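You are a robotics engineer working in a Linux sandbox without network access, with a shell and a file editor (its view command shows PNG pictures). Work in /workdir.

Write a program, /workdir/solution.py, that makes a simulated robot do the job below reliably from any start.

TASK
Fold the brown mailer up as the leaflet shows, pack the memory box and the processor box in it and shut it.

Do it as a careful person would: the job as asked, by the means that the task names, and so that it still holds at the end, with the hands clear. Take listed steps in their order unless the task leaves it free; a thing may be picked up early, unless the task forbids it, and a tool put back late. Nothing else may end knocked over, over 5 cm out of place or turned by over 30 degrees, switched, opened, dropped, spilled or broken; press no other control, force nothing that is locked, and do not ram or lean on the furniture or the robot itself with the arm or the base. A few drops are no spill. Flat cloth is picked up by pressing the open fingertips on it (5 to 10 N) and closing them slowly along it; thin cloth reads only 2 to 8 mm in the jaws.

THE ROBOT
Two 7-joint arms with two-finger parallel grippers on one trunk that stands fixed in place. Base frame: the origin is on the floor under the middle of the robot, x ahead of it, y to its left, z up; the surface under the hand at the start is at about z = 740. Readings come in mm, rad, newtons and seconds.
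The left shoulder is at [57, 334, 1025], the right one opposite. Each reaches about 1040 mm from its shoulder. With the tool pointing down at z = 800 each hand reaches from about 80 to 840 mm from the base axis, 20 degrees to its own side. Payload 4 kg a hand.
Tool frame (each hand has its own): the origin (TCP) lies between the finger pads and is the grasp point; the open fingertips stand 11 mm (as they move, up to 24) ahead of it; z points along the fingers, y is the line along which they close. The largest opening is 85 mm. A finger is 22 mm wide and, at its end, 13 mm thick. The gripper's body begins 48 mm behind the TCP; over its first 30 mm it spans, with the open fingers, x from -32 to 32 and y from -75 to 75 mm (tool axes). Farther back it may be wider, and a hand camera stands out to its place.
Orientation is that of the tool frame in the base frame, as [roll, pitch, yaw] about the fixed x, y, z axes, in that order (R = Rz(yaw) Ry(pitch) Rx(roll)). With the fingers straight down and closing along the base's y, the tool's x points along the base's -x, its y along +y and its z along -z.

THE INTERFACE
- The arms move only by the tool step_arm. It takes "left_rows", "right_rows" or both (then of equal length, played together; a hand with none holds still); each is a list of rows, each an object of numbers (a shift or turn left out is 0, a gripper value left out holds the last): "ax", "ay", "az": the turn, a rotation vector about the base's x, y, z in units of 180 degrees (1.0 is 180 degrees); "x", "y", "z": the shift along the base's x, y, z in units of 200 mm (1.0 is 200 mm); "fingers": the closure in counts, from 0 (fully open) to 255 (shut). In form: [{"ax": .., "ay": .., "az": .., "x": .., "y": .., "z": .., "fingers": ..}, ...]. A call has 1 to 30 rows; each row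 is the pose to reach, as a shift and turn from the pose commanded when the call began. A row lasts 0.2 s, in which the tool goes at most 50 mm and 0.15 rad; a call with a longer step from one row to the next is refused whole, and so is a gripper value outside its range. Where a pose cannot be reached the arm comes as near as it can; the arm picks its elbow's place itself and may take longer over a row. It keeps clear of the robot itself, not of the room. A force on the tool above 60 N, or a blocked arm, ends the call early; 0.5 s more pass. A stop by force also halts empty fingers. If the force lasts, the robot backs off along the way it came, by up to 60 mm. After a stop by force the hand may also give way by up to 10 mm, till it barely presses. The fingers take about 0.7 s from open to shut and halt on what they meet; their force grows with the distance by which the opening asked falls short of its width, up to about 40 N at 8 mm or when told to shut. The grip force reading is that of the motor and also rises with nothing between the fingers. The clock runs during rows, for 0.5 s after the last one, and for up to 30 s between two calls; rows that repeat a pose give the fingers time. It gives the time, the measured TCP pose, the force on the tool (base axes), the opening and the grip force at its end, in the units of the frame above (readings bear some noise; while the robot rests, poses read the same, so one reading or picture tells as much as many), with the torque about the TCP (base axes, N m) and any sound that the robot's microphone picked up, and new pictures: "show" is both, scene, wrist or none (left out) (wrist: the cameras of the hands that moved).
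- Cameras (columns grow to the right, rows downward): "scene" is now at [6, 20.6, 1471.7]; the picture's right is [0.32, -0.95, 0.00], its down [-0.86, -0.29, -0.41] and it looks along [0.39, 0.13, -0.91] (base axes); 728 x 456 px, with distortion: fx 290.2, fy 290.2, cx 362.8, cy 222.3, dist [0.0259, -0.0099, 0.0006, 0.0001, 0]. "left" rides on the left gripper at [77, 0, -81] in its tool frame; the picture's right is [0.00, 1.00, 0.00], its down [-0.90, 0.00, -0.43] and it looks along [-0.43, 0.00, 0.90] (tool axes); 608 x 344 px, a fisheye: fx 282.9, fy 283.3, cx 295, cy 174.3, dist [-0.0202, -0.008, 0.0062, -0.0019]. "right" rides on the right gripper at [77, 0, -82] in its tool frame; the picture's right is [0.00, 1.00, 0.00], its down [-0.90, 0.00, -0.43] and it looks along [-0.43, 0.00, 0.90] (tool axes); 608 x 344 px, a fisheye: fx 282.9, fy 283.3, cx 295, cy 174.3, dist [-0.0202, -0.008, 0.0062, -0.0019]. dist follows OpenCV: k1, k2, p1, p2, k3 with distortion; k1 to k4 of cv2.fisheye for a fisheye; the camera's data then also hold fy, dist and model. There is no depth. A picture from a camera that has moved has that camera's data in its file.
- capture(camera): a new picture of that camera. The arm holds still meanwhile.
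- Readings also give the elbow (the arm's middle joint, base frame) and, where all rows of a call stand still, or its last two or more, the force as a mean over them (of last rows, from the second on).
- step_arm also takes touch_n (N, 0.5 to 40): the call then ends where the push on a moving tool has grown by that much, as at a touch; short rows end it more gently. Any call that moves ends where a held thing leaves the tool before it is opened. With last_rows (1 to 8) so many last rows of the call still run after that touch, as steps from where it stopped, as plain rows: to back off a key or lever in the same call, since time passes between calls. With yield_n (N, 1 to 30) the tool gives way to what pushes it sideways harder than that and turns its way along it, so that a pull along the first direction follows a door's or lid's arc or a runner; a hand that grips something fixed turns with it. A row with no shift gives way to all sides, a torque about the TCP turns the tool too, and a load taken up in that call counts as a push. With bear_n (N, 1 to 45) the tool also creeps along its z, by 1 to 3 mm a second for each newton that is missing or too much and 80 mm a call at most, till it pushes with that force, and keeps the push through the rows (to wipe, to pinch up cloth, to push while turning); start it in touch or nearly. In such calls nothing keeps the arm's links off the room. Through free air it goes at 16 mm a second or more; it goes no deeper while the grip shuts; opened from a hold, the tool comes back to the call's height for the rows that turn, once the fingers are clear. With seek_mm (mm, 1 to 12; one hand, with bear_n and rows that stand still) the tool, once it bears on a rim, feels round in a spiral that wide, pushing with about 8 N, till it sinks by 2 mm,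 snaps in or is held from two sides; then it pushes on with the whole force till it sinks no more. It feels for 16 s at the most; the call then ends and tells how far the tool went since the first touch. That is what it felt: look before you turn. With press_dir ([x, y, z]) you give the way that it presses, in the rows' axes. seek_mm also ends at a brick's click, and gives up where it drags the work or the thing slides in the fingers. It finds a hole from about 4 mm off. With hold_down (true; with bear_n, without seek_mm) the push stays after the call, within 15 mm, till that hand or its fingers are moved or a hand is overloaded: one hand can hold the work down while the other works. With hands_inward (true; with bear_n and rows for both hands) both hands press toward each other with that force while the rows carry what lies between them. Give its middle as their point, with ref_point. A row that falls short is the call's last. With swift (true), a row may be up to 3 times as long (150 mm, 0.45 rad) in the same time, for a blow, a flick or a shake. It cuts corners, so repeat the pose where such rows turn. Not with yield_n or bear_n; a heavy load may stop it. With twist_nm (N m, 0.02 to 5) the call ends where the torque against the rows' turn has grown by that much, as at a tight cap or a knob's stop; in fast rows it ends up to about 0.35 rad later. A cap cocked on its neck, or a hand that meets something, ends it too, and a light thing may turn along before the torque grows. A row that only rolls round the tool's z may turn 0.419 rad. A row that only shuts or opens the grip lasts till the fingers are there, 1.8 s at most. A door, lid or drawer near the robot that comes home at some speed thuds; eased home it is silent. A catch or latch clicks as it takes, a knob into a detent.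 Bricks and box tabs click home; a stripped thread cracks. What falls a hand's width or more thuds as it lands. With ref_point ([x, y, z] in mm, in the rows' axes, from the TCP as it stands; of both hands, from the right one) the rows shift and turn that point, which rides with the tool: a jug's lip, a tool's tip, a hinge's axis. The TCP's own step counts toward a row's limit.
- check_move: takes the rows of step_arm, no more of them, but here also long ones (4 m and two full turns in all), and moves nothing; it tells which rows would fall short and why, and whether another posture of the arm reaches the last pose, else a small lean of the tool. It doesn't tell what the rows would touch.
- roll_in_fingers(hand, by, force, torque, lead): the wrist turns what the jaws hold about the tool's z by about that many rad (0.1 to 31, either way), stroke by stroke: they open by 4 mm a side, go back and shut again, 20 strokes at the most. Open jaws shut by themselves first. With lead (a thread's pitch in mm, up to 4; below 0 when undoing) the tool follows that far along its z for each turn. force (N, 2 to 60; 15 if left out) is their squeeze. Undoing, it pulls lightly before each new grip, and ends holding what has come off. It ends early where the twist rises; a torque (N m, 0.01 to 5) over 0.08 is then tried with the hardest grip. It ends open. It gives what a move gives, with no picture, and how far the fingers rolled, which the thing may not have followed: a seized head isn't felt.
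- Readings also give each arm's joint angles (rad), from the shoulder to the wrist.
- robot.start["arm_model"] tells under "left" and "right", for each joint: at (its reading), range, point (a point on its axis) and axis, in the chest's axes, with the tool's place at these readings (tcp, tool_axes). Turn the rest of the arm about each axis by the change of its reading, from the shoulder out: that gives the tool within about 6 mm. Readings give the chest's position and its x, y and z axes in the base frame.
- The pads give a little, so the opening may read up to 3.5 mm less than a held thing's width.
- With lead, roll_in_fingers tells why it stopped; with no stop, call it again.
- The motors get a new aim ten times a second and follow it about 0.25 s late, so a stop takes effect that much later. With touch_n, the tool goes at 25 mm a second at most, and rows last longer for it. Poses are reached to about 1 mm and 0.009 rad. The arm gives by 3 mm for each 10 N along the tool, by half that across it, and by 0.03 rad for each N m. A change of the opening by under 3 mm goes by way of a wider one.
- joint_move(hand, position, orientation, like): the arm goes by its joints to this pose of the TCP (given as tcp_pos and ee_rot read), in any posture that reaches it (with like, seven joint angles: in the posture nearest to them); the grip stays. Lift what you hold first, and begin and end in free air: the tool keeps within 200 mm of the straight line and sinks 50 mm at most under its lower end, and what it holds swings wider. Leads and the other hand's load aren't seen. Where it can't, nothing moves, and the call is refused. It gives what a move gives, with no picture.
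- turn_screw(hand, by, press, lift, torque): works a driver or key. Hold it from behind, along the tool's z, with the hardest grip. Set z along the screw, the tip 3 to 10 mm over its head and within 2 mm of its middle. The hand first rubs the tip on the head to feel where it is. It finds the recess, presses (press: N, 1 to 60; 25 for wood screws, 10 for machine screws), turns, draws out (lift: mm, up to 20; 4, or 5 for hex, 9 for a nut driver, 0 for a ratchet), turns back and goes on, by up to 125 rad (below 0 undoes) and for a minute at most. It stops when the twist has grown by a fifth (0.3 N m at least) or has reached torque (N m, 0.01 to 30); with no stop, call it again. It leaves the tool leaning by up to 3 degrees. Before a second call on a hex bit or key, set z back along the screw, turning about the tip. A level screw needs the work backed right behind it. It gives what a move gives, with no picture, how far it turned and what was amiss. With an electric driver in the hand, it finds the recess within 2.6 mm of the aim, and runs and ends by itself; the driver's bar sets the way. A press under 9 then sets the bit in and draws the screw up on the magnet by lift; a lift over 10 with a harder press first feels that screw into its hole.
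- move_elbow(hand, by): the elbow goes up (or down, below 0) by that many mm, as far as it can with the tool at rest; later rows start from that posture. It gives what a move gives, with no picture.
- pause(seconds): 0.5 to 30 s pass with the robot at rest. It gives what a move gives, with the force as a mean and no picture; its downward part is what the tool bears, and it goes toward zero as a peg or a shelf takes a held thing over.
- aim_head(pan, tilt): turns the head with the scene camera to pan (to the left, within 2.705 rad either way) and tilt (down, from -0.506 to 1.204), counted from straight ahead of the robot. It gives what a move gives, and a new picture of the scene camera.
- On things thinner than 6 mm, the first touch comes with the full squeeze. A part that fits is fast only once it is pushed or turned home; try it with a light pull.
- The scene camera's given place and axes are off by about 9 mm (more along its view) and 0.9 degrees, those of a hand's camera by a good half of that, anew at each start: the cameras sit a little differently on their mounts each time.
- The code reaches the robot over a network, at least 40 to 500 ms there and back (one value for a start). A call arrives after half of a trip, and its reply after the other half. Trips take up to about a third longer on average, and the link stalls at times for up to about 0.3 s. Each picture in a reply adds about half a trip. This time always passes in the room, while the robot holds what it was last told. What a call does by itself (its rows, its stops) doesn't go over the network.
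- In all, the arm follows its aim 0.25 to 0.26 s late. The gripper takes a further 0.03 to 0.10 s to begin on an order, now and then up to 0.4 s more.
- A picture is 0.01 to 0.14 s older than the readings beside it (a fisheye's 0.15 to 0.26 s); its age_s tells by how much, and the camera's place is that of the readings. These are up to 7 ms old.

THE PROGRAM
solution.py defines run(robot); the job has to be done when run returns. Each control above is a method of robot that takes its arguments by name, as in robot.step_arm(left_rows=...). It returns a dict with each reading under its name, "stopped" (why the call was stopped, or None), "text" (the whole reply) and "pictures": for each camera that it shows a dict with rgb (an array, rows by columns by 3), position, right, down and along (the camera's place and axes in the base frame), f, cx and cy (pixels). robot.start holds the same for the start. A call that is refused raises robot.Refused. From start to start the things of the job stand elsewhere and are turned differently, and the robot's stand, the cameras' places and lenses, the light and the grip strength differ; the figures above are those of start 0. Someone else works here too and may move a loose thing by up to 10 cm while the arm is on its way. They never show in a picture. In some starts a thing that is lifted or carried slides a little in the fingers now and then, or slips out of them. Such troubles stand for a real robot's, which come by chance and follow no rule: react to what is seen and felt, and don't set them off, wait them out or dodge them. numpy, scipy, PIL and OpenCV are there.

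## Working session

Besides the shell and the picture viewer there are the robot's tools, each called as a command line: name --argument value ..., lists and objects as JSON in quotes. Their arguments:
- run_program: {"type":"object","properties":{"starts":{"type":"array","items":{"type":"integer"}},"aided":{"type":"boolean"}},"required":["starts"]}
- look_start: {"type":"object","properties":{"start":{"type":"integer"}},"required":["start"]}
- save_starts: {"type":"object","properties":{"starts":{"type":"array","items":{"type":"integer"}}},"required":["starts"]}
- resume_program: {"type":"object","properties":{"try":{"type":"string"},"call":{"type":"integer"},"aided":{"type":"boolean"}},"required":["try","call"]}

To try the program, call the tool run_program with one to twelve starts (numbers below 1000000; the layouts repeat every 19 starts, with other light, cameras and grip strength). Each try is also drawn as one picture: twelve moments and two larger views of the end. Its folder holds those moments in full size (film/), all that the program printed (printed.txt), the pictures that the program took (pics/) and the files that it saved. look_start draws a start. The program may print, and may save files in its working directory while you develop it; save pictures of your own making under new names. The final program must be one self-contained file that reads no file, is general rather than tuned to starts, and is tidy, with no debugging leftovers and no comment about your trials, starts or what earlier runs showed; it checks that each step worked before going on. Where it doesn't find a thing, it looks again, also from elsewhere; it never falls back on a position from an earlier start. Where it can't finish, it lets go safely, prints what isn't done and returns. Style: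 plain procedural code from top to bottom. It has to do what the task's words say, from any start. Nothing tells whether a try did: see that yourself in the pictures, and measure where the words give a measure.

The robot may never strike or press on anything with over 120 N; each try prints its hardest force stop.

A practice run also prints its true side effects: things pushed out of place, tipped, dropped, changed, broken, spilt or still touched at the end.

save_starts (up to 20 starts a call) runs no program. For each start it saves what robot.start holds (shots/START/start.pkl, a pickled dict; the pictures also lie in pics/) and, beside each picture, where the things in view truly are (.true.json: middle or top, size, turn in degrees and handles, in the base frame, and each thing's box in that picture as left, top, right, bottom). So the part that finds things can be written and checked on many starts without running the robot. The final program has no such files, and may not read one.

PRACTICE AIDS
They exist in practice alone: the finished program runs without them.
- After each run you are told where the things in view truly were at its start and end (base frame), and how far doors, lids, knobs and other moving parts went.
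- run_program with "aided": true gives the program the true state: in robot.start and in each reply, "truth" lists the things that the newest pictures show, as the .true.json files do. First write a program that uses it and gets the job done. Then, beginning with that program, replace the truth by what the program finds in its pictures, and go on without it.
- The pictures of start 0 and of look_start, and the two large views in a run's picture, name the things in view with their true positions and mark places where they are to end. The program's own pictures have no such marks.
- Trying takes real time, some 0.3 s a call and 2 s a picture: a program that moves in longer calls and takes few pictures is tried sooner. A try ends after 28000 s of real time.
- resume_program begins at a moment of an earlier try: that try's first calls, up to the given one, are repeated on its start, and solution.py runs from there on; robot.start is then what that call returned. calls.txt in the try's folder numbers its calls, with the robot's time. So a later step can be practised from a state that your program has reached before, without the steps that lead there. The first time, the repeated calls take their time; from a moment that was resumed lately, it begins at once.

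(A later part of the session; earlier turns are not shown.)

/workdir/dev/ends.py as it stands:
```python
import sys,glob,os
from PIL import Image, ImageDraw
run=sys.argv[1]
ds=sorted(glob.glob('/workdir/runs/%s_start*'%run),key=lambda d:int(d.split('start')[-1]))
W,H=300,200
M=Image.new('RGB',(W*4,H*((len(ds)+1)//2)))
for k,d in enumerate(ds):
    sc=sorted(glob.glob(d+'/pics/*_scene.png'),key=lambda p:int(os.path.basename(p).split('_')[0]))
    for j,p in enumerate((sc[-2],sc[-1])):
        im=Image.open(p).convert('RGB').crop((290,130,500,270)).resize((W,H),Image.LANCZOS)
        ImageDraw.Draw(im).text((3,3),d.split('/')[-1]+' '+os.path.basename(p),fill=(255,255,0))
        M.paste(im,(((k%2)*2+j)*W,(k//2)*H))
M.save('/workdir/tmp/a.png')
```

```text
The mailer is folded, packed and shut.

start 67: the program ran to its end; ended at 802 s after 374 calls; force stops 0; side effects: none; picture: runs/084_start67/film.png
truly, at the start (base frame, mm): brown mailer middle [455.0, -89.0, 741.0], turned 176.0 degrees; memory box middle [321.0, 141.0, 748.0], turned -135.0 degrees; brown mailer inside top [454.0, -93.0, 742.0], turned 176.0 degrees; processor box middle [457.0, 129.0, 748.0], turned -18.0 degrees; brown mailer lid middle [444.0, -245.0, 741.0], turned to -0.0 degrees (shut 90.0, open 0.0); brown mailer left lid wing middle [542.0, -253.0, 741.0], turned to 0.0 degrees (shut 90.0, open 0.0); brown mailer back wall middle [449.0, -168.0, 741.0], turned to -0.0 degrees (shut 90.0, open 0.0); brown mailer left back ear middle [555.0, -173.0, 741.0], turned to 0.0 degrees (shut 90.0, open 0.0); brown mailer tuck flap middle [440.0, -320.0, 741.0], turned to -0.0 degrees (shut 90.0, open 0.0); brown mailer right lid wing middle [346.0, -240.0, 741.0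], turned to 0.0 degrees (shut 90.0, open 0.0); brown mailer left outer wall middle [568.0, -96.0, 741.0], turned to -0.0 degrees (shut 90.0, open 0.0); brown mailer right back ear middle [344.0, -159.0, 741.0], turned to 0.0 degrees (shut 90.0, open 0.0); brown mailer left wall top middle [599.0, -98.0, 741.0], turned to -0.0 degrees (shut 90.0, open 0.0); leaflet middle [760.0, -149.0, 873.0], turned -87.0 degrees; brown mailer left inner wall middle [628.0, -100.0, 741.0], turned to -0.0 degrees (shut 90.0, open 0.0); key switch middle [439.0, 274.0, 756.0], turned -90.0 degrees
truly, at the end (base frame, mm): brown mailer left wall top middle [417.0, -45.0, 797.0], turned to 95.0 degrees (shut 90.0, open 0.0); brown mailer left outer wall middle [418.0, -43.0, 769.0], turned to 89.5 degrees (shut 90.0, open 0.0); brown mailer left lid wing middle [416.0, -51.0, 774.0], turned to 89.5 degrees (shut 90.0, open 0.0); brown mailer left inner wall middle [417.0, -48.0, 769.0], turned to 84.2 degrees (shut 90.0, open 0.0); brown mailer lid middle [410.0, -128.0, 795.0], turned to 91.0 degrees (shut 90.0, open 0.0); brown mailer front wall middle [359.0, -124.0, 769.0], turned to 89.0 degrees (shut 90.0, open 0.0); brown mailer back wall middle [461.0, -132.0, 769.0], turned to 91.4 degrees (shut 90.0, open 0.0); rubber stamp middle [635.0, 115.0, 779.0], turned -100.0 degrees; key switch middle [439.0, 274.0, 756.0], turned -90.0 degrees; key switch middle [395.0, 274.0, 756.0], turned -90.0 degrees; key switch middle [351.0, 274.0, 756.0], turned -90.0 degrees; key switch middle [307.0, 274.0, 756.0], turned -90.0 degrees; switch holder middle [373.0, 295.0, 747.0], turned -90.0 degrees; brown mailer right wall top middle [404.0, -212.0, 797.0], turned to 95.7 degrees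 (shut 90.0, open 0.0); key switch middle [439.0, 316.0, 756.0], turned -90.0 degrees; key switch middle [395.0, 316.0, 756.0], turned -90.0 degrees
truly, parts that move: brown mailer lid turns from 90 (shut) to 0 (open) degrees: -0 at the start, -13.3 to 91 on the way, 91 at the end; brown mailer left lid wing turns from 90 (shut) to 0 (open) degrees: 0 at the start, -1.4 to 165 on the way, 89.5 at the end; brown mailer back wall turns from 90 (shut) to 0 (open) degrees: -0 at the start, -0 to 148.3 on the way, 91.4 at the end; brown mailer left back ear turns from 90 (shut) to 0 (open) degrees: 0 at the start, -17.3 to 147 on the way, 89.5 at the end; brown mailer tuck flap turns from 90 (shut) to 0 (open) degrees: -0 at the start, -76.3 to 109.3 on the way, 88.6 at the end; brown mailer right lid wing turns from 90 (shut) to 0 (open) degrees: 0 at the start, 0 to 165.7 on the way, 90.2 at the end; brown mailer left outer wall turns from 90 (shut) to 0 (open) degrees: -0 at the start, -0.3 to 90.6 on the way, 89.5 at the end; brown mailer right back ear turns from 90 (shut) to 0 (open) degrees: 0 at the start, -5.8 to 147.1 on the way, 90.2 at the end
The mailer is folded, packed and shut.

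start 68: the program ran to its end; ended at 846 s after 374 calls; force stops 0; side effects: none; picture: runs/084_start68/film.png
truly, at the start (base frame, mm): brown mailer middle [285.0, -116.0, 741.0], turned -95.0 degrees; memory box middle [345.0, 102.0, 750.0], turned -9.0 degrees; brown mailer inside top [289.0, -116.0, 742.0], turned -95.0 degrees; processor box middle [459.0, 1.0, 750.0], turned -113.0 degrees; brown mailer right lid wing middle [433.0, -229.0, 741.0], turned to 0.0 degrees (shut 90.0, open 0.0); brown mailer left lid wing middle [451.0, -33.0, 741.0], turned to -0.0 degrees (shut 90.0, open 0.0); brown mailer left back ear middle [372.0, -18.0, 741.0], turned to 0.0 degrees (shut 90.0, open 0.0); rubber stamp middle [635.0, 115.0, 779.0], turned -100.0 degrees; brown mailer right back ear middle [351.0, -228.0, 741.0], turned to 0.0 degrees (shut 90.0, open 0.0); brown mailer left inner wall middle [301.0, 57.0, 741.0], turned to -0.0 degrees (shut 90.0, open 0.0); key switch middle [439.0, 274.0, 756.0], turned -90.0 degrees; brown mailer left wall top middle [298.0, 28.0, 741.0], turned to -0.0 degrees (shut 90.0, open 0.0); key switch middle [395.0, 274.0, 756.0], turned -90.0 degrees; brown mailer right inner wall middle [268.0, -289.0, 741.0], turned to -0.0 degrees (shut 90.0, open 0.0); brown mailer left outer wall middle [295.0, -2.0, 741.0], turned to -0.0 degrees (shut 90.0, open 0.0); brown mailer right wall top middle [271.0, -259.0, 741.0], turned to -0.0 degrees (shut 90.0, open 0.0)
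truly, at the end (base frame, mm): brown mailer left wall top middle [406.0, -49.0, 797.0], turned to 95.0 degrees (shut 90.0, open 0.0); brown mailer left outer wall middle [406.0, -47.0, 769.0], turned to 89.5 degrees (shut 90.0, open 0.0); brown mailer left inner wall middle [406.0, -52.0, 769.0], turned to 84.3 degrees (shut 90.0, open 0.0); brown mailer left lid wing middle [406.0, -56.0, 774.0], turned to 91.8 degrees (shut 90.0, open 0.0); brown mailer lid middle [405.0, -133.0, 795.0], turned to 91.0 degrees (shut 90.0, open 0.0); brown mailer back wall middle [455.0, -134.0, 769.0], turned to 91.4 degrees (shut 90.0, open 0.0); brown mailer front wall middle [353.0, -133.0, 769.0], turned to 88.3 degrees (shut 90.0, open 0.0); key switch middle [395.0, 274.0, 756.0], turned -90.0 degrees; key switch middle [439.0, 274.0, 756.0], turned -90.0 degrees; key switch middle [351.0, 274.0, 756.0], turned -90.0 degrees; rubber stamp middle [635.0, 115.0, 779.0], turned -100.0 degrees; key switch middle [307.0, 274.0, 756.0], turned -90.0 degrees; switch holder middle [373.0, 295.0, 747.0], turned -90.0 degrees; brown mailer right wall top middle [404.0, -217.0, 797.0], turned to 95.8 degrees (shut 90.0, open 0.0); brown mailer right outer wall middle [404.0, -219.0, 769.0], turned to 89.6 degrees (shut 90.0, open 0.0); key switch middle [395.0, 316.0, 756.0], turned -90.0 degrees
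truly, parts that move: brown mailer right lid wing turns from 90 (shut) to 0 (open) degrees: 0 at the start, 0 to 165.4 on the way, 90.5 at the end; brown mailer left lid wing turns from 90 (shut) to 0 (open) degrees: -0 at the start, -1.3 to 167.3 on the way, 91.8 at the end; brown mailer left back ear turns from 90 (shut) to 0 (open) degrees: 0 at the start, -18.2 to 147.7 on the way, 89.5 at the end; brown mailer right back ear turns from 90 (shut) to 0 (open) degrees: 0 at the start, -6.9 to 146.1 on the way, 90 at the end; brown mailer left inner wall turns from 90 (shut) to 0 (open) degrees: -0 at the start, -0 to 136.6 on the way, 84.3 at the end; brown mailer left wall top turns from 90 (shut) to 0 (open) degrees: -0 at the start, -0.3 to 96.9 on the way, 95 at the end; brown mailer right inner wall turns from 90 (shut) to 0 (open) degrees: -0 at the start, -0 to 128 on the way, 83.4 at the end; brown mailer left outer wall turns from 90 (shut) to 0 (open) degrees: -0 at the start, -0.5 to 90.6 on the way, 89.5 at the end
The mailer is folded, packed and shut.

start 69: the program ran to its end; ended at 889 s after 378 calls; force stops 0; side effects: none; picture: runs/084_start69/film.png
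truly, at the start (base frame, mm): brown mailer middle [556.0, 42.0, 741.0], turned 146.0 degrees; memory box middle [464.0, 270.0, 748.0], turned -144.0 degrees; brown mailer inside top [554.0, 39.0, 742.0], turned 146.0 degrees; processor box middle [616.0, 245.0, 748.0], turned 124.0 degrees; key switch middle [539.0, 424.0, 756.0], turned -90.0 degrees; key switch middle [495.0, 424.0, 756.0], turned -90.0 degrees; brown mailer lid middle [469.0, -88.0, 741.0], turned to -0.0 degrees (shut 90.0, open 0.0); brown mailer back wall middle [512.0, -24.0, 741.0], turned to -0.0 degrees (shut 90.0, open 0.0); brown mailer right lid wing middle [386.0, -35.0, 741.0], turned to 0.0 degrees (shut 90.0, open 0.0); key switch middle [451.0, 424.0, 756.0], turned -90.0 degrees; brown mailer right back ear middle [425.0, 37.0, 741.0], turned to 0.0 degrees (shut 90.0, open 0.0); key switch middle [539.0, 466.0, 756.0], turned -90.0 degrees; key switch middle [495.0, 466.0, 756.0], turned -90.0 degrees; brown mailer tuck flap middle [427.0, -150.0, 741.0], turned to -0.0 degrees (shut 90.0, open 0.0); switch holder middle [473.0, 445.0, 747.0], turned -90.0 degrees; key switch middle [451.0, 466.0, 756.0], turned -90.0 degrees
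truly, at the end (base frame, mm): brown mailer middle [472.0, -136.0, 741.0], turned -94.0 degrees; brown mailer left wall top middle [477.0, -53.0, 797.0], turned to 94.5 degrees (shut 90.0, open 0.0); brown mailer left outer wall middle [478.0, -51.0, 769.0], turned to 89.5 degrees (shut 90.0, open 0.0); brown mailer left inner wall middle [477.0, -56.0, 769.0], turned to 84.7 degrees (shut 90.0, open 0.0); brown mailer left lid wing middle [476.0, -60.0, 774.0], turned to 93.1 degrees (shut 90.0, open 0.0); brown mailer lid middle [472.0, -136.0, 795.0], turned to 91.0 degrees (shut 90.0, open 0.0); brown mailer back wall middle [522.0, -140.0, 769.0], turned to 91.4 degrees (shut 90.0, open 0.0); brown mailer tuck flap middle [423.0, -133.0, 768.0], turned to 88.5 degrees (shut 90.0, open 0.0); brown mailer front wall middle [419.0, -133.0, 769.0], turned to 85.4 degrees (shut 90.0, open 0.0); brown mailer right wall top middle [467.0, -220.0, 797.0], turned to 96.4 degrees (shut 90.0, open 0.0); brown mailer right outer wall middle [467.0, -222.0, 769.0], turned to 89.6 degrees (shut 90.0, open 0.0); brown mailer right inner wall middle [467.0, -217.0, 769.0], turned to 82.9 degrees (shut 90.0, open 0.0); rubber stamp middle [735.0, 265.0, 779.0], turned -100.0 degrees; leaflet middle [871.0, 2.0, 873.0], turned -88.0 degrees; key switch middle [495.0, 424.0, 756.0], turned -90.0 degrees; key switch middle [451.0, 424.0, 756.0], turned -90.0 degrees
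truly, parts that move: brown mailer lid turns from 90 (shut) to 0 (open) degrees: -0 at the start, -13.3 to 91 on the way, 91 at the end; brown mailer back wall turns from 90 (shut) to 0 (open) degrees: -0 at the start, -0.1 to 148.2 on the way, 91.4 at the end; brown mailer right lid wing turns from 90 (shut) to 0 (open) degrees: 0 at the start, 0 to 168.8 on the way, 92.2 at the end; brown mailer right back ear turns from 90 (shut) to 0 (open) degrees: 0 at the start, -5.5 to 146 on the way, 89.5 at the end; brown mailer tuck flap turns from 90 (shut) to 0 (open) degrees: -0 at the start, -79.4 to 115.5 on the way, 88.5 at the end; brown mailer front wall turns from 90 (shut) to 0 (open) degrees: 0 at the start, -0.4 to 152.1 on the way, 85.4 at the end; brown mailer left outer wall turns from 90 (shut) to 0 (open) degrees: -0 at the start, -2 to 90.6 on the way, 89.5 at the end; brown mailer right outer wall turns from 90 (shut) to 0 (open) degrees: -0 at the start, -0.2 to 90.9 on the way, 89.6 at the end
The mailer is folded, packed and shut.

start 70: the program ran to its end; ended at 770 s after 366 calls; force stops 0; side effects: none; picture: runs/084_start70/film.png
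truly, at the start (base frame, mm): brown mailer middle [407.0, -89.0, 741.0], turned -58.0 degrees; memory box middle [374.0, 217.0, 748.0], turned -75.0 degrees; brown mailer inside top [410.0, -87.0, 742.0], turned -58.0 degrees; processor box middle [492.0, 137.0, 750.0], turned 166.0 degrees; brown mailer right back ear middle [528.0, -137.0, 741.0], turned to 0.0 degrees (shut 90.0, open 0.0); brown mailer right outer wall middle [467.0, -185.0, 741.0], turned to -0.0 degrees (shut 90.0, open 0.0); brown mailer right wall top middle [484.0, -211.0, 741.0], turned to -0.0 degrees (shut 90.0, open 0.0); brown mailer right inner wall middle [499.0, -236.0, 741.0], turned to -0.0 degrees (shut 90.0, open 0.0); rubber stamp middle [635.0, 265.0, 779.0], turned -100.0 degrees; brown mailer right lid wing middle [593.0, -88.0, 741.0], turned to 0.0 degrees (shut 90.0, open 0.0); brown mailer right front ear middle [398.0, -220.0, 741.0], turned to -0.0 degrees (shut 90.0, open 0.0); brown mailer back wall middle [473.0, -47.0, 741.0], turned to -0.0 degrees (shut 90.0, open 0.0); brown mailer left lid wing middle [488.0, 78.0, 741.0], turned to -0.0 degrees (shut 90.0, open 0.0); brown mailer lid middle [539.0, -5.0, 741.0], turned to -0.0 degrees (shut 90.0, open 0.0); brown mailer front wall middle [340.0, -131.0, 741.0], turned to -0.0 degrees (shut 90.0, open 0.0); key switch middle [439.0, 424.0, 756.0], turned -90.0 degrees
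truly, at the end (base frame, mm): brown mailer left wall top middle [404.0, -50.0, 797.0], turned to 94.9 degrees (shut 90.0, open 0.0); brown mailer left outer wall middle [404.0, -48.0, 769.0], turned to 89.5 degrees (shut 90.0, open 0.0); brown mailer left lid wing middle [404.0, -56.0, 774.0], turned to 91.0 degrees (shut 90.0, open 0.0); brown mailer left inner wall middle [404.0, -53.0, 769.0], turned to 84.3 degrees (shut 90.0, open 0.0); brown mailer lid middle [401.0, -134.0, 795.0], turned to 91.0 degrees (shut 90.0, open 0.0); brown mailer back wall middle [452.0, -135.0, 769.0], turned to 91.4 degrees (shut 90.0, open 0.0); brown mailer front wall middle [350.0, -132.0, 769.0], turned to 89.0 degrees (shut 90.0, open 0.0); brown mailer right wall top middle [398.0, -217.0, 797.0], turned to 96.0 degrees (shut 90.0, open 0.0); brown mailer right inner wall middle [398.0, -214.0, 769.0], turned to 83.3 degrees (shut 90.0, open 0.0); brown mailer right outer wall middle [398.0, -219.0, 769.0], turned to 89.6 degrees (shut 90.0, open 0.0); rubber stamp middle [635.0, 265.0, 779.0], turned -100.0 degrees; leaflet middle [754.0, -5.0, 873.0], turned -94.0 degrees; key switch middle [395.0, 424.0, 756.0], turned -90.0 degrees; key switch middle [439.0, 424.0, 756.0], turned -90.0 degrees; key switch middle [351.0, 424.0, 756.0], turned -90.0 degrees; key switch middle [307.0, 424.0, 756.0], turned -90.0 degrees
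truly, parts that move: brown mailer right back ear turns from 90 (shut) to 0 (open) degrees: 0 at the start, -1.2 to 145.1 on the way, 90 at the end; brown mailer right outer wall turns from 90 (shut) to 0 (open) degrees: -0 at the start, -0.2 to 90.6 on the way, 89.6 at the end; brown mailer right wall top turns from 90 (shut) to 0 (open) degrees: -0 at the start, -0.3 to 97.3 on the way, 96 at the end; brown mailer right inner wall turns from 90 (shut) to 0 (open) degrees: -0 at the start, -0 to 129 on the way, 83.3 at the end; brown mailer right lid wing turns from 90 (shut) to 0 (open) degrees: 0 at the start, 0 to 169.9 on the way, 92.1 at the end; brown mailer right front ear turns from 90 (shut) to 0 (open) degrees: -0 at the start, -27.5 to 146.8 on the way, 89.5 at the end; brown mailer back wall turns from 90 (shut) to 0 (open) degrees: -0 at the start, -0 to 147.8 on the way, 91.4 at the end; brown mailer left lid wing turns from 90 (shut) to 0 (open) degrees: -0 at the start, -1.5 to 168.8 on the way, 91 at the end
The mailer is folded, packed and shut.

start 71: the program ran to its end; ended at 818 s after 365 calls; force stops 0; side effects: none; picture: runs/084_start71/film.png
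truly, at the start (base frame, mm): brown mailer middle [419.0, -227.0, 741.0], turned 167.0 degrees; memory box middle [270.0, -9.0, 748.0], turned -85.0 degrees; brown mailer inside top [418.0, -231.0, 742.0], turned 167.0 degrees; processor box middle [511.0, -61.0, 748.0], turned 59.0 degrees; brown mailer left lid wing middle [480.0, -402.0, 741.0], turned to 0.0 degrees (shut 90.0, open 0.0); brown mailer left back ear middle [505.0, -325.0, 741.0], turned to 0.0 degrees (shut 90.0, open 0.0); brown mailer lid middle [385.0, -380.0, 741.0], turned to -0.0 degrees (shut 90.0, open 0.0); rubber stamp middle [635.0, 65.0, 779.0], turned -100.0 degrees; brown mailer back wall middle [402.0, -304.0, 741.0], turned to -0.0 degrees (shut 90.0, open 0.0); brown mailer tuck flap middle [369.0, -453.0, 741.0], turned to -0.0 degrees (shut 90.0, open 0.0); key switch middle [439.0, 224.0, 756.0], turned -90.0 degrees; brown mailer left outer wall middle [530.0, -251.0, 741.0], turned to -0.0 degrees (shut 90.0, open 0.0); key switch middle [395.0, 224.0, 756.0], turned -90.0 degrees; brown mailer left wall top middle [560.0, -258.0, 741.0], turned to -0.0 degrees (shut 90.0, open 0.0); brown mailer left inner wall middle [589.0, -264.0, 741.0], turned to -0.0 degrees (shut 90.0, open 0.0); key switch middle [351.0, 224.0, 756.0], turned -90.0 degrees
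truly, at the end (base frame, mm): brown mailer middle [404.0, -129.0, 741.0], turned -94.0 degrees; brown mailer left wall top middle [409.0, -45.0, 797.0], turned to 94.7 degrees (shut 90.0, open 0.0); brown mailer left outer wall middle [409.0, -43.0, 769.0], turned to 89.5 degrees (shut 90.0, open 0.0); brown mailer left inner wall middle [409.0, -48.0, 769.0], turned to 84.5 degrees (shut 90.0, open 0.0); brown mailer left lid wing middle [408.0, -52.0, 774.0], turned to 92.2 degrees (shut 90.0, open 0.0); key switch middle [395.0, 224.0, 756.0], turned -90.0 degrees; key switch middle [439.0, 224.0, 756.0], turned -90.0 degrees; brown mailer lid middle [404.0, -129.0, 795.0], turned to 91.0 degrees (shut 90.0, open 0.0); key switch middle [351.0, 224.0, 756.0], turned -90.0 degrees; brown mailer tuck flap middle [355.0, -126.0, 768.0], turned to 88.5 degrees (shut 90.0, open 0.0); brown mailer front wall middle [352.0, -126.0, 769.0], turned to 87.3 degrees (shut 90.0, open 0.0); brown mailer back wall middle [454.0, -132.0, 769.0], turned to 91.4 degrees (shut 90.0, open 0.0); switch holder middle [373.0, 245.0, 747.0], turned -90.0 degrees; key switch middle [307.0, 224.0, 756.0], turned -90.0 degrees; key switch middle [395.0, 266.0, 756.0], turned -90.0 degrees; key switch middle [439.0, 266.0, 756.0], turned -90.0 degrees
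truly, parts that move: brown mailer left lid wing turns from 90 (shut) to 0 (open) degrees: 0 at the start, -1.4 to 169.8 on the way, 92.2 at the end; brown mailer left back ear turns from 90 (shut) to 0 (open) degrees: 0 at the start, -19.3 to 150.5 on the way, 89.5 at the end; brown mailer lid turns from 90 (shut) to 0 (open) degrees: -0 at the start, -15.4 to 91 on the way, 91 at the end; brown mailer back wall turns from 90 (shut) to 0 (open) degrees: -0 at the start, -0 to 149 on the way, 91.4 at the end; brown mailer tuck flap turns from 90 (shut) to 0 (open) degrees: -0 at the start, -76.4 to 108.9 on the way, 88.5 at the end; brown mailer left outer wall turns from 90 (shut) to 0 (open) degrees: -0 at the start, -0.6 to 90.6 on the way, 89.5 at the end; brown mailer left wall top turns from 90 (shut) to 0 (open) degrees: -0 at the start, -0.3 to 96.9 on the way, 94.7 at the end; brown mailer left inner wall turns from 90 (shut) to 0 (open) degrees: -0 at the start, -0 to 135.2 on the way, 84.5 at the end
The mailer is folded, packed and shut.

start 72: the program ran to its end; ended at 712 s after 351 calls; force stops 0; side effects: none; picture: runs/084_start72/film.png
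truly, at the start (base frame, mm): brown mailer middle [457.0, -1.0, 741.0], turned -124.0 degrees; memory box middle [620.0, 89.0, 750.0], turned -144.0 degrees; brown mailer inside top [461.0, -3.0, 742.0], turned -124.0 degrees; processor box middle [463.0, 165.0, 750.0], turned -9.0 degrees; key switch middle [539.0, 374.0, 756.0], turned -90.0 degrees; key switch middle [495.0, 374.0, 756.0], turned -90.0 degrees; key switch middle [539.0, 416.0, 756.0], turned -90.0 degrees; key switch middle [451.0, 374.0, 756.0], turned -90.0 degrees; key switch middle [495.0, 416.0, 756.0], turned -90.0 degrees; switch holder middle [473.0, 395.0, 747.0], turned -90.0 degrees; key switch middle [451.0, 416.0, 756.0], turned -90.0 degrees; key switch middle [407.0, 374.0, 756.0], turned -90.0 degrees; key switch middle [407.0, 416.0, 756.0], turned -90.0 degrees; brown mailer right lid wing middle [532.0, -171.0, 741.0], turned to 0.0 degrees (shut 90.0, open 0.0); brown mailer left inner wall middle [556.0, 143.0, 741.0], turned to -0.0 degrees (shut 90.0, open 0.0); small knob middle [583.0, 502.0, 748.0], turned -90.0 degrees
truly, at the end (base frame, mm): brown mailer left wall top middle [440.0, -39.0, 797.0], turned to 94.8 degrees (shut 90.0, open 0.0); brown mailer left outer wall middle [440.0, -37.0, 769.0], turned to 89.5 degrees (shut 90.0, open 0.0); brown mailer left lid wing middle [439.0, -46.0, 774.0], turned to 90.2 degrees (shut 90.0, open 0.0); brown mailer left inner wall middle [440.0, -42.0, 769.0], turned to 84.4 degrees (shut 90.0, open 0.0); brown mailer lid middle [434.0, -123.0, 795.0], turned to 91.0 degrees (shut 90.0, open 0.0); brown mailer front wall middle [383.0, -119.0, 769.0], turned to 88.7 degrees (shut 90.0, open 0.0); brown mailer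 back wall middle [484.0, -126.0, 769.0], turned to 91.4 degrees (shut 90.0, open 0.0); brown mailer right wall top middle [428.0, -206.0, 797.0], turned to 95.8 degrees (shut 90.0, open 0.0); brown mailer right inner wall middle [429.0, -203.0, 769.0], turned to 83.4 degrees (shut 90.0, open 0.0); brown mailer right outer wall middle [428.0, -209.0, 769.0], turned to 89.6 degrees (shut 90.0, open 0.0); key switch middle [451.0, 374.0, 756.0], turned -90.0 degrees; key switch middle [407.0, 374.0, 756.0], turned -90.0 degrees; key switch middle [495.0, 374.0, 756.0], turned -90.0 degrees; key switch middle [539.0, 374.0, 756.0], turned -90.0 degrees; rubber stamp middle [735.0, 215.0, 779.0], turned -100.0 degrees; switch holder middle [473.0, 395.0, 747.0], turned -90.0 degrees
truly, parts that move: brown mailer right lid wing turns from 90 (shut) to 0 (open) degrees: 0 at the start, 0 to 165.3 on the way, 89.4 at the end; brown mailer left inner wall turns from 90 (shut) to 0 (open) degrees: -0 at the start, -0 to 136.3 on the way, 84.4 at the end; brown mailer right back ear turns from 90 (shut) to 0 (open) degrees: 0 at the start, -5.9 to 144 on the way, 90 at the end; brown mailer lid turns from 90 (shut) to 0 (open) degrees: 0 at the start, -12.1 to 91 on the way, 91 at the end; brown mailer back wall turns from 90 (shut) to 0 (open) degrees: -0 at the start, -0.1 to 148.3 on the way, 91.4 at the end; brown mailer front wall turns from 90 (shut) to 0 (open) degrees: -0 at the start, -0 to 150.5 on the way, 88.7 at the end; brown mailer left outer wall turns from 90 (shut) to 0 (open) degrees: 0 at the start, -0.3 to 90.6 on the way, 89.5 at the end; brown mailer left back ear turns from 90 (shut) to 0 (open) degrees: -0 at the start, -17.3 to 149.8 on the way, 89.5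 at the end
The mailer is folded, packed and shut.

start 73: the program ran to its end; ended at 858 s after 381 calls; force stops 0; side effects: none; picture: runs/084_start73/film.png
truly, at the start (base frame, mm): brown mailer middle [387.0, -261.0, 741.0], turned -54.0 degrees; memory box middle [309.0, 65.0, 748.0], turned 50.0 degrees; brown mailer inside top [391.0, -259.0, 742.0], turned -54.0 degrees; processor box middle [424.0, 52.0, 748.0], turned -98.0 degrees; brown mailer right front ear middle [386.0, -392.0, 741.0], turned to -0.0 degrees (shut 90.0, open 0.0); brown mailer right wall top middle [471.0, -379.0, 741.0], turned to -0.0 degrees (shut 90.0, open 0.0); brown mailer right inner wall middle [488.0, -403.0, 741.0], turned to -0.0 degrees (shut 90.0, open 0.0); brown mailer right outer wall middle [454.0, -354.0, 741.0], turned to -0.0 degrees (shut 90.0, open 0.0); brown mailer left lid wing middle [459.0, -90.0, 741.0], turned to 0.0 degrees (shut 90.0, open 0.0); brown mailer left back ear middle [389.0, -131.0, 741.0], turned to 0.0 degrees (shut 90.0, open 0.0); brown mailer left inner wall middle [286.0, -120.0, 741.0], turned to -0.0 degrees (shut 90.0, open 0.0); brown mailer left wall top middle [304.0, -144.0, 741.0], turned to -0.0 degrees (shut 90.0, open 0.0); brown mailer front wall middle [323.0, -307.0, 741.0], turned to 0.0 degrees (shut 90.0, open 0.0); brown mailer left outer wall middle [321.0, -169.0, 741.0], turned to -0.0 degrees (shut 90.0, open 0.0); brown mailer right back ear middle [512.0, -302.0, 741.0], turned to 0.0 degrees (shut 90.0, open 0.0); key switch middle [395.0, 224.0, 756.0], turned -90.0 degrees
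truly, at the end (base frame, mm): brown mailer middle [407.0, -137.0, 741.0], turned -93.0 degrees; brown mailer left wall top middle [411.0, -53.0, 797.0], turned to 94.8 degrees (shut 90.0, open 0.0); brown mailer left outer wall middle [411.0, -51.0, 769.0], turned to 89.5 degrees (shut 90.0, open 0.0); brown mailer left inner wall middle [411.0, -56.0, 769.0], turned to 84.4 degrees (shut 90.0, open 0.0); brown mailer left lid wing middle [410.0, -60.0, 774.0], turned to 91.8 degrees (shut 90.0, open 0.0); brown mailer lid middle [406.0, -137.0, 795.0], turned to 91.0 degrees (shut 90.0, open 0.0); key switch middle [395.0, 224.0, 756.0], turned -90.0 degrees; key switch middle [439.0, 224.0, 756.0], turned -90.0 degrees; key switch middle [351.0, 224.0, 756.0], turned -90.0 degrees; brown mailer tuck flap middle [357.0, -134.0, 768.0], turned to 88.5 degrees (shut 90.0, open 0.0); brown mailer back wall middle [457.0, -140.0, 769.0], turned to 91.4 degrees (shut 90.0, open 0.0); brown mailer front wall middle [354.0, -134.0, 769.0], turned to 86.4 degrees (shut 90.0, open 0.0); switch holder middle [373.0, 245.0, 747.0], turned -90.0 degrees; key switch middle [307.0, 224.0, 756.0], turned -90.0 degrees; key switch middle [395.0, 266.0, 756.0], turned -90.0 degrees; key switch middle [439.0, 266.0, 756.0], turned -90.0 degrees
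truly, parts that move: brown mailer right front ear turns from 90 (shut) to 0 (open) degrees: -0 at the start, -27.3 to 147.8 on the way, 89.4 at the end; brown mailer right wall top turns from 90 (shut) to 0 (open) degrees: -0 at the start, -0.8 to 97.2 on the way, 96.1 at the end; brown mailer right inner wall turns from 90 (shut) to 0 (open) degrees: -0 at the start, -0 to 130.1 on the way, 83 at the end; brown mailer right outer wall turns from 90 (shut) to 0 (open) degrees: -0 at the start, -0.2 to 90.6 on the way, 89.6 at the end; brown mailer left lid wing turns from 90 (shut) to 0 (open) degrees: 0 at the start, -1.4 to 168.1 on the way, 91.8 at the end; brown mailer left back ear turns from 90 (shut) to 0 (open) degrees: 0 at the start, -16.4 to 153.1 on the way, 89.5 at the end; brown mailer left inner wall turns from 90 (shut) to 0 (open) degrees: -0 at the start, -0 to 136.6 on the way, 84.4 at the end; brown mailer left wall top turns from 90 (shut) to 0 (open) degrees: -0 at the start, -0.2 to 97 on the way, 94.8 at the end
The mailer is folded, packed and shut.

start 74: the program ran to its end; ended at 905 s after 373 calls; force stops 0; side effects: none; picture: runs/084_start74/film.png
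truly, at the start (base frame, mm): brown mailer middle [462.0, -250.0, 741.0], turned -20.0 degrees; memory box middle [344.0, 38.0, 748.0], turned -71.0 degrees; brown mailer inside top [463.0, -246.0, 742.0], turned -20.0 degrees; processor box middle [556.0, 68.0, 748.0], turned 128.0 degrees; rubber stamp middle [685.0, 115.0, 779.0], turned -100.0 degrees; key switch middle [489.0, 274.0, 756.0], turned -90.0 degrees; brown mailer right front ear middle [535.0, -358.0, 741.0], turned to -0.0 degrees (shut 90.0, open 0.0); brown mailer tuck flap middle [540.0, -32.0, 741.0], turned to -0.0 degrees (shut 90.0, open 0.0); key switch middle [445.0, 274.0, 756.0], turned -90.0 degrees; key switch middle [489.0, 316.0, 756.0], turned -90.0 degrees; key switch middle [401.0, 274.0, 756.0], turned -90.0 degrees; key switch middle [445.0, 316.0, 756.0], turned -90.0 degrees; brown mailer front wall middle [436.0, -324.0, 741.0], turned to 0.0 degrees (shut 90.0, open 0.0); switch holder middle [423.0, 295.0, 747.0], turned -90.0 degrees; brown mailer right wall top middle [598.0, -298.0, 741.0], turned to -0.0 degrees (shut 90.0, open 0.0); brown mailer right inner wall middle [626.0, -308.0, 741.0], turned to -0.0 degrees (shut 90.0, open 0.0)
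truly, at the end (base frame, mm): brown mailer middle [422.0, -142.0, 741.0], turned -93.0 degrees; brown mailer left wall top middle [426.0, -59.0, 797.0], turned to 94.8 degrees (shut 90.0, open 0.0); brown mailer left outer wall middle [426.0, -56.0, 769.0], turned to 89.5 degrees (shut 90.0, open 0.0); brown mailer left inner wall middle [425.0, -61.0, 769.0], turned to 84.5 degrees (shut 90.0, open 0.0); brown mailer left lid wing middle [425.0, -66.0, 774.0], turned to 93.4 degrees (shut 90.0, open 0.0); brown mailer lid middle [422.0, -142.0, 795.0], turned to 91.0 degrees (shut 90.0, open 0.0); brown mailer tuck flap middle [372.0, -140.0, 768.0], turned to 88.5 degrees (shut 90.0, open 0.0); brown mailer back wall middle [472.0, -144.0, 769.0], turned to 91.4 degrees (shut 90.0, open 0.0); brown mailer front wall middle [369.0, -140.0, 769.0], turned to 85.5 degrees (shut 90.0, open 0.0); key switch middle [445.0, 274.0, 756.0], turned -90.0 degrees; key switch middle [401.0, 274.0, 756.0], turned -90.0 degrees; key switch middle [489.0, 274.0, 756.0], turned -90.0 degrees; key switch middle [357.0, 274.0, 756.0], turned -90.0 degrees; brown mailer right wall top middle [418.0, -226.0, 797.0], turned to 95.3 degrees (shut 90.0, open 0.0); switch holder middle [423.0, 295.0, 747.0], turned -90.0 degrees; brown mailer right outer wall middle [418.0, -228.0, 769.0], turned to 89.5 degrees (shut 90.0, open 0.0)
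truly, parts that move: brown mailer right front ear turns from 90 (shut) to 0 (open) degrees: -0 at the start, -26.2 to 148.7 on the way, 89.4 at the end; brown mailer tuck flap turns from 90 (shut) to 0 (open) degrees: -0 at the start, -77.6 to 114.2 on the way, 88.5 at the end; brown mailer front wall turns from 90 (shut) to 0 (open) degrees: 0 at the start, 0 to 151.8 on the way, 85.5 at the end; brown mailer right wall top turns from 90 (shut) to 0 (open) degrees: -0 at the start, -0.3 to 97.2 on the way, 95.3 at the end; brown mailer right inner wall turns from 90 (shut) to 0 (open) degrees: -0 at the start, -0 to 129.6 on the way, 83.9 at the end; brown mailer left front ear turns from 90 (shut) to 0 (open) degrees: -0 at the start, -26.2 to 163.8 on the way, 89.4 at the end; brown mailer back wall turns from 90 (shut) to 0 (open) degrees: -0 at the start, -0.1 to 148.2 on the way, 91.4 at the end; brown mailer left outer wall turns from 90 (shut) to 0 (open) degrees: -0 at the start, -0.6 to 90.6 on the way, 89.5 at the end
The mailer is folded, packed and shut.

start 75: the program ran to its end; ended at 713 s after 329 calls; force stops 0; side effects: none; picture: runs/084_start75/film.png
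truly, at the start (base frame, mm): brown mailer middle [567.0, -51.0, 741.0], turned -25.0 degrees; memory box middle [432.0, 186.0, 748.0], turned 150.0 degrees; brown mailer inside top [569.0, -48.0, 742.0], turned -25.0 degrees; processor box middle [430.0, 279.0, 748.0], turned -81.0 degrees; brown mailer left front ear middle [439.0, -78.0, 741.0], turned to -0.0 degrees (shut 90.0, open 0.0); brown mailer front wall middle [534.0, -123.0, 741.0], turned to 0.0 degrees (shut 90.0, open 0.0); brown mailer left outer wall middle [463.0, -4.0, 741.0], turned to -0.0 degrees (shut 90.0, open 0.0); brown mailer left wall top middle [436.0, 9.0, 741.0], turned to -0.0 degrees (shut 90.0, open 0.0); brown mailer left inner wall middle [409.0, 21.0, 741.0], turned to -0.0 degrees (shut 90.0, open 0.0); brown mailer left lid wing middle [543.0, 133.0, 741.0], turned to 0.0 degrees (shut 90.0, open 0.0); brown mailer right front ear middle [631.0, -165.0, 741.0], turned to -0.0 degrees (shut 90.0, open 0.0); brown mailer left back ear middle [503.0, 63.0, 741.0], turned to 0.0 degrees (shut 90.0, open 0.0); brown mailer back wall middle [600.0, 21.0, 741.0], turned to -0.0 degrees (shut 90.0, open 0.0); brown mailer right outer wall middle [671.0, -98.0, 741.0], turned to -0.0 degrees (shut 90.0, open 0.0); key switch middle [407.0, 424.0, 756.0], turned -90.0 degrees; key switch middle [451.0, 424.0, 756.0], turned -90.0 degrees
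truly, at the end (base frame, mm): brown mailer left wall top middle [471.0, -56.0, 797.0], turned to 94.9 degrees (shut 90.0, open 0.0); brown mailer left outer wall middle [471.0, -53.0, 769.0], turned to 89.5 degrees (shut 90.0, open 0.0); brown mailer left lid wing middle [470.0, -62.0, 774.0], turned to 91.3 degrees (shut 90.0, open 0.0); brown mailer left inner wall middle [470.0, -59.0, 769.0], turned to 84.3 degrees (shut 90.0, open 0.0); brown mailer lid middle [467.0, -139.0, 795.0], turned to 91.0 degrees (shut 90.0, open 0.0); brown mailer tuck flap middle [418.0, -137.0, 768.0], turned to 88.5 degrees (shut 90.0, open 0.0); brown mailer front wall middle [414.0, -137.0, 769.0], turned to 84.9 degrees (shut 90.0, open 0.0); brown mailer back wall middle [517.0, -142.0, 769.0], turned to 91.4 degrees (shut 90.0, open 0.0); brown mailer right wall top middle [463.0, -223.0, 797.0], turned to 95.8 degrees (shut 90.0, open 0.0); brown mailer right outer wall middle [463.0, -225.0, 769.0], turned to 89.6 degrees (shut 90.0, open 0.0); brown mailer right inner wall middle [463.0, -220.0, 769.0], turned to 83.5 degrees (shut 90.0, open 0.0); rubber stamp middle [735.0, 265.0, 779.0], turned -100.0 degrees; key switch middle [451.0, 424.0, 756.0], turned -90.0 degrees; key switch middle [495.0, 424.0, 756.0], turned -90.0 degrees; key switch middle [407.0, 424.0, 756.0], turned -90.0 degrees; key switch middle [539.0, 424.0, 756.0], turned -90.0 degrees
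truly, parts that move: brown mailer left front ear turns from 90 (shut) to 0 (open) degrees: -0 at the start, -25.6 to 150.6 on the way, 89.4 at the end; brown mailer front wall turns from 90 (shut) to 0 (open) degrees: 0 at the start, -0.4 to 151.6 on the way, 84.9 at the end; brown mailer left outer wall turns from 90 (shut) to 0 (open) degrees: -0 at the start, -0.2 to 90.6 on the way, 89.5 at the end; brown mailer left wall top turns from 90 (shut) to 0 (open) degrees: -0 at the start, -0.1 to 97 on the way, 94.9 at the end; brown mailer left inner wall turns from 90 (shut) to 0 (open) degrees: -0 at the start, -0 to 138.3 on the way, 84.3 at the end; brown mailer left lid wing turns from 90 (shut) to 0 (open) degrees: 0 at the start, -1.5 to 168.4 on the way, 91.3 at the end; brown mailer right front ear turns from 90 (shut) to 0 (open) degrees: -0 at the start, -25.6 to 148.2 on the way, 89.4 at the end; brown mailer left back ear turns from 90 (shut) to 0 (open) degrees: 0 at the start, -13.5 to 150.3 on the way, 89.5 at the end
The mailer is folded, packed and shut.
```

```bash
cd /workdir; cp final_083.py solution.py; python3 dev/ends.py 084; for d in runs/084_start*; do echo "== $d"; grep -E "TROUBLE|thud|left the tool|drawn|slid" $d/log.txt | cut -c1-170; done
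```

```text
== runs/084_start64
== runs/084_start65
[343] 708.8 step_arm L tip[-17.  -21.8  92. ] F[ 0.9 -0.8  1. ] g43 stopped in row 23 (left hand): the held thing left the tool; the commanded pose is now the measured on
== runs/084_start66
## [108] TROUBLE the flap could not be raised L[-7.5 -3.9 37. ] 
[384] 793.8 step_arm L tip[-15.8 -22.1  98.1] F[ 1.3 -2.1  0.5] g46 stopped in row 21 (left hand): the held thing left the tool; the commanded pose is now the measured on
[388] 801.4 step_arm L tip[ -7.2 -36.4  75.9] F[-0.2  0.7 -0.5] g41 stopped in row 11 (left hand): the held thing left the tool; the commanded pose is now the measured on
== runs/084_start67
== runs/084_start68
## [102] TROUBLE the flap could not be raised L[-4.6 -3.8 35.9] 
== runs/084_start69
## [91] TROUBLE the flap could not be raised L[-6.2 -6.3 37.7] 
== runs/084_start70
## [95] TROUBLE the flap could not be raised L[-7.2 -5.1 37.5] 
== runs/084_start71
== runs/084_start72
== runs/084_start73
## [105] TROUBLE the flap could not be raised L[-7.2 -4.3 35.8] 
== runs/084_start74
[267] 688.0 step_arm L tip[-190.3  -20.4   71.8] F[-0.1  0.3  0.9] g0 stopped in row 9 (left hand): the held thing left the tool; the commanded pose is now the measured o
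[365] 884.3 step_arm R tip[109.4 -35.4  85.9] F[ 0.9 -0.5  0. ] g0 stopped in row 3 (left hand): the held thing left the tool; the commanded pose is now the measured one
== runs/084_start75
```

View /workdir/tmp/a.png

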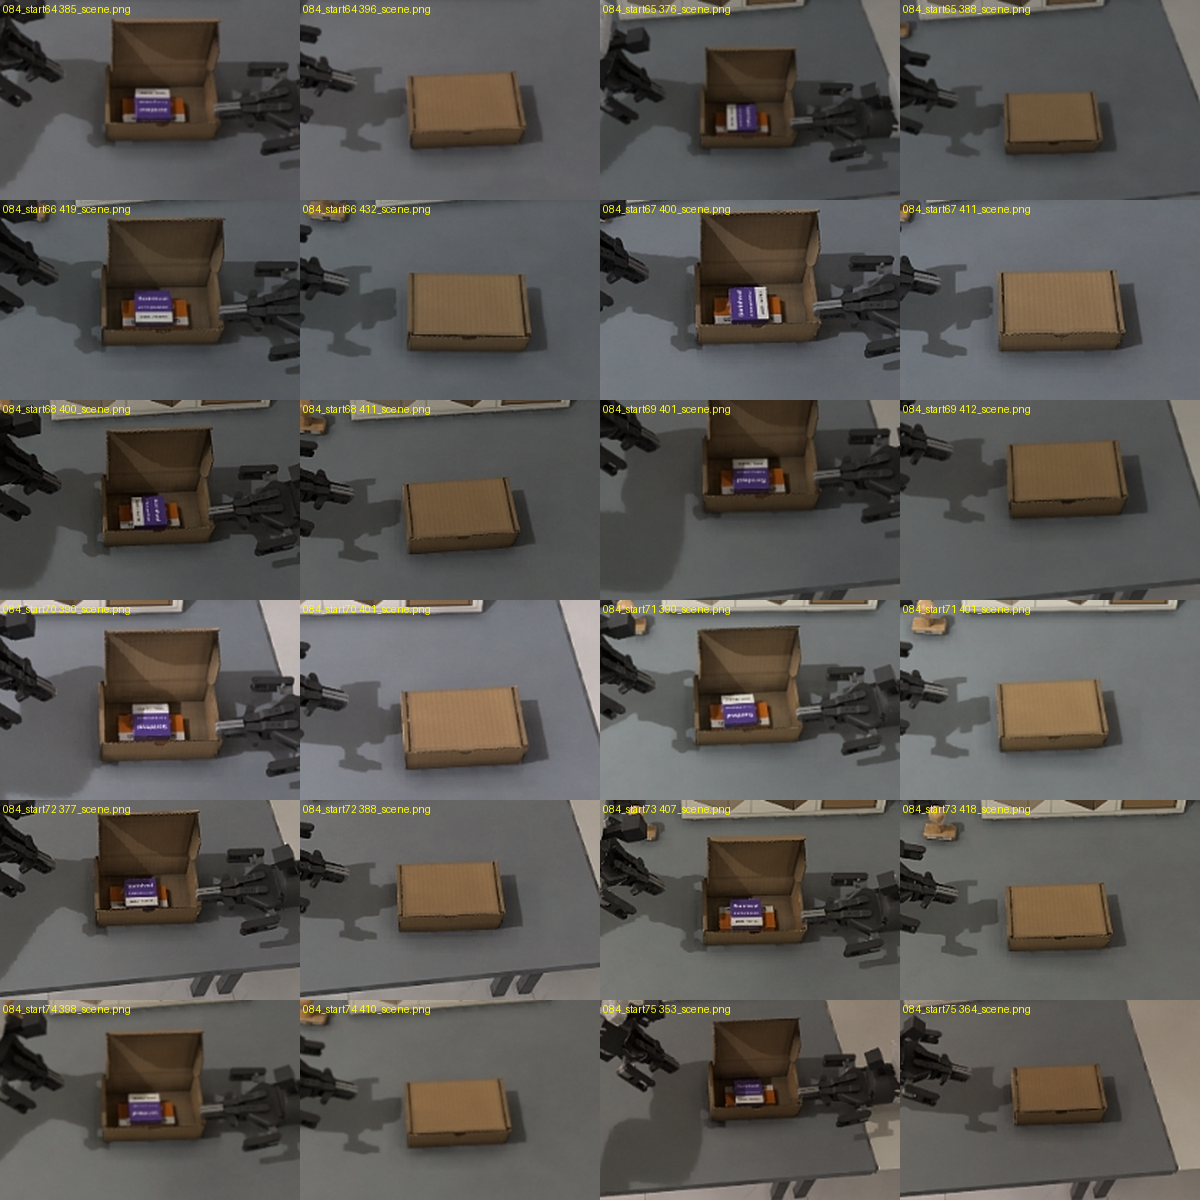

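```bash
cd /workdir; sed -n '/^\[255\]/,/^\[300\]/p' runs/084_start74/log.txt | cut -c1-210; echo; for s in 66 68 69 70 73 64 65; do echo == $s; grep -E "SEEN right.*Tk" runs/084_start$s/log.txt | head -3 | cut -c1-150; done
```

```text
[255]  capture TRUE   taken
## [255] SEEN left 0.88 (432,-136,-92) 
[256]  capture TRUE   taken
## [256] inside memory box 0   R[-0.7  0.4 35.3] 
[257] 666.0 step_arm L tip[-251.9  -20.5  104. ] F[ 0.3 -1.   0.6] g85 
[258]  capture TRUE   taken
## [258] box memory box [494. 192.  20.] 0.18 0.24  R[ 0.4  0.4 34.9] 
[259] 671.7 joint_move L tip[-561.2 -114.7  236. ] F[0.2 0.2 0.6] g85 
[260]  capture TRUE   taken
## [260] box memory box [524. 165. 106.] 0.70 0.72  R[ 0.1  1.1 35.1] 
[261] 675.9 step_arm L tip[-337.2   69.2  105. ] F[-0.2  0.3 -1. ] g66 
[262]  capture TRUE   taken
## [262] box memory box [525.5 168.  110. ] 0.93 0.52  R[ 0.8  0.1 35.4] 
[263] 679.1 step_arm L tip[-306.7   82.    23.3] F[ 0.4 -0.6  0.3] g66 
[264] 681.3 step_arm L tip[-306.5   80.6    4.8] F[-1.1 -0.4 -1. ] g66 
[265] 683.4 step_arm L tip[-307.1   80.8    4.6] F[-0.3 -0.2  0.9] g44 
## [265] gripped 43.6 R[ 0.9 -0.3 35. ] 
[266] 685.2 step_arm L tip[-307.2   81.7   46. ] F[ 0.5 -0.6 -0.1] g44 
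[267] 688.0 step_arm L tip[-190.3  -20.4   71.8] F[-0.1  0.3  0.9] g0 stopped in row 9 (left hand): the held thing left the tool; the commanded pose is now the measured one
[268] 689.2 step_arm L tip[-190.7  -19.7   69.6] F[-0.6 -0.2  0.4] g0 
[269] 692.0 step_arm L tip[-75.6 -17.9 109.8] F[ 0.1  0.3 -0.6] g85 
[270]  capture TRUE   taken
[271]  capture TRUE   taken
## [271] SEEN left 0.95 (431,-136,-92) 
[272]  capture TRUE   taken
## [272] inside memory box 0   R[ 1.1 -0.3 35.3] 
[273] 695.9 step_arm L tip[-250.2  -19.9  103.6] F[-0.6  0.5 -0.5] g85 
[274]  capture TRUE   taken
## [274] box memory box [449.  81.  92.] 0.71 0.66  R[ 1.   0.5 35.6] 
[275] 699.0 step_arm L tip[-252.1    6.8  103.9] F[ 0.4 -0.4  0. ] g66 
[276]  capture TRUE   taken
## [276] box memory box [447.5  82.5  92. ] 0.91 0.62  R[-0.5  1.3 34.7] 
[277] 702.1 step_arm L tip[-219.4    7.2   23. ] F[-0.4 -0.7 -0.2] g66 
[278] 704.2 step_arm L tip[-219.     7.6    6.3] F[ 0.1 -0.5  0.4] g66 
[279] 706.3 step_arm L tip[-219.2    7.9    6.4] F[ 0.3 -0.1  1.9] g44 
## [279] gripped 43.8 R[ 0.8 -0.3 35. ] 
[280] 708.0 step_arm L tip[-219.2    8.    46.2] F[ 0.5  0.2 -0.7] g44 
[281] 710.2 step_arm L tip[-190.8  -20.9   70.6] F[0.1 0.2 0.1] g44 
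[282] 712.9 step_arm L tip[ -8.8 -17.9  86.7] F[-0.2  0.3  0.4] g44 
[283] 716.6 step_arm L tip[-9.  -2.2 21.6] F[ 0.2 -4.5  2.7] g44 
[284] 718.0 step_arm L tip[-8.7 -2.4 17.5] F[ 0.1 -5.4  2.8] g44 
[285] 719.3 step_arm L tip[-9.1 -2.6 15. ] F[ 0.1 -5.1  3.9] g44 
[286] 720.7 step_arm L tip[-8.4 -2.7 11.5] F[ 0.8 -5.8  3.3] g44 
[287] 722.0 step_arm L tip[-8.  -2.5 10.2] F[ 2.6 -5.   4.9] g44 
## [287] lowered [-8.  -2.5 10.2] L[ 2.6 -5.   4.9] R[-0.4  1.1 33.8] 
[288] 723.7 step_arm L tip[-7.6 -5.5  8.9] F[ 0.2 -4.9 -1.9] g50 
[289] 726.8 step_arm L tip[ -9.9 -23.5 100.3] F[-1.1  0.5  0. ] g51 
[290] 729.3 step_arm L tip[-74.5 -18.7 109.6] F[-0.7 -0.7 -0.2] g85 
[291]  capture TRUE   taken
[292]  capture TRUE   taken
## [292] SEEN left 0.90 (432,-135,-93) 
[293]  capture TRUE   taken
## [293] inside memory box 1292 [-54.  40.]  R[-0.7  1.  34.5] 
## STAGE 4 call 293 time 729.3
[294] 733.7 step_arm L tip[-74.8 -18.8 110. ] F[-0.3  0.8 -0.6] g85 
[295]  capture TRUE   taken
[296]  capture TRUE   taken
## [296] SEEN left 0.94 (432,-135,-93) 
[297]  capture TRUE   taken
## [297] inside processor box 0   R[-0.5  2.5 34.1] 
[298] 737.7 step_arm L tip[-251.7  -21.   104.9] F[ 0.2 -0.7  0. ] g85 
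[299]  capture TRUE   taken
## [299] box processor box [362. 171.  36.] 0.84 0.75  R[ 0.7  0.  34.9] 
[300] 741.4 step_arm L tip[-329.1 -109.3  105.2] F[-0.4  0.1  0.1] g76 

== 66
## [108] SEEN right 0.91 (343,-127,-91)  Tk=28/28
## [114] SEEN right 0.94 (343,-127,-91)  Tk=27/27
## [130] SEEN right 0.91 (343,-128,-91)  Tk=52/52
== 68
## [102] SEEN right 0.92 (337,-127,-90)  Tk=32/32
## [108] SEEN right 0.92 (337,-127,-90)  Tk=31/31
## [126] SEEN right 0.91 (338,-128,-90)  Tk=51/51
== 69
## [91] SEEN right 0.92 (476,-125,-92)  Tk=33/33
## [97] SEEN right 0.94 (476,-124,-92)  Tk=32/32
## [117] SEEN right 0.89 (477,-126,-92)  Tk=49/49
== 70
## [95] SEEN right 0.90 (346,-127,-89)  Tk=29/29
## [101] SEEN right 0.92 (346,-126,-89)  Tk=29/29
## [120] SEEN right 0.91 (347,-128,-90)  Tk=49/49
== 73
## [105] SEEN right 0.91 (358,-130,-90)  Tk=30/30
## [111] SEEN right 0.93 (358,-129,-90)  Tk=29/29
## [131] SEEN right 0.92 (359,-131,-91)  Tk=46/46
== 64
## [111] SEEN right 0.89 (387,-125,-92)  Tk=52/52
## [129] SEEN right 0.91 (386,-126,-93)  B=84/84 Lid=8/8 Tk=-21/-21 Lbe=-6/-6 Rbe=-7/-7
## [326] SEEN right 0.98 (429,-128,-95)  Tk=50/50 Rwg=94/94
== 65
## [104] SEEN right 0.91 (409,-125,-93)  Tk=52/52
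## [122] SEEN right 0.92 (406,-126,-94)  B=84/84 Lid=8/8 Tk=-20/-20 Lbe=-4/-4 Rbe=-3/-3
## [318] SEEN right 0.98 (411,-128,-96)  Tk=52/52 Rwg=91/91
```

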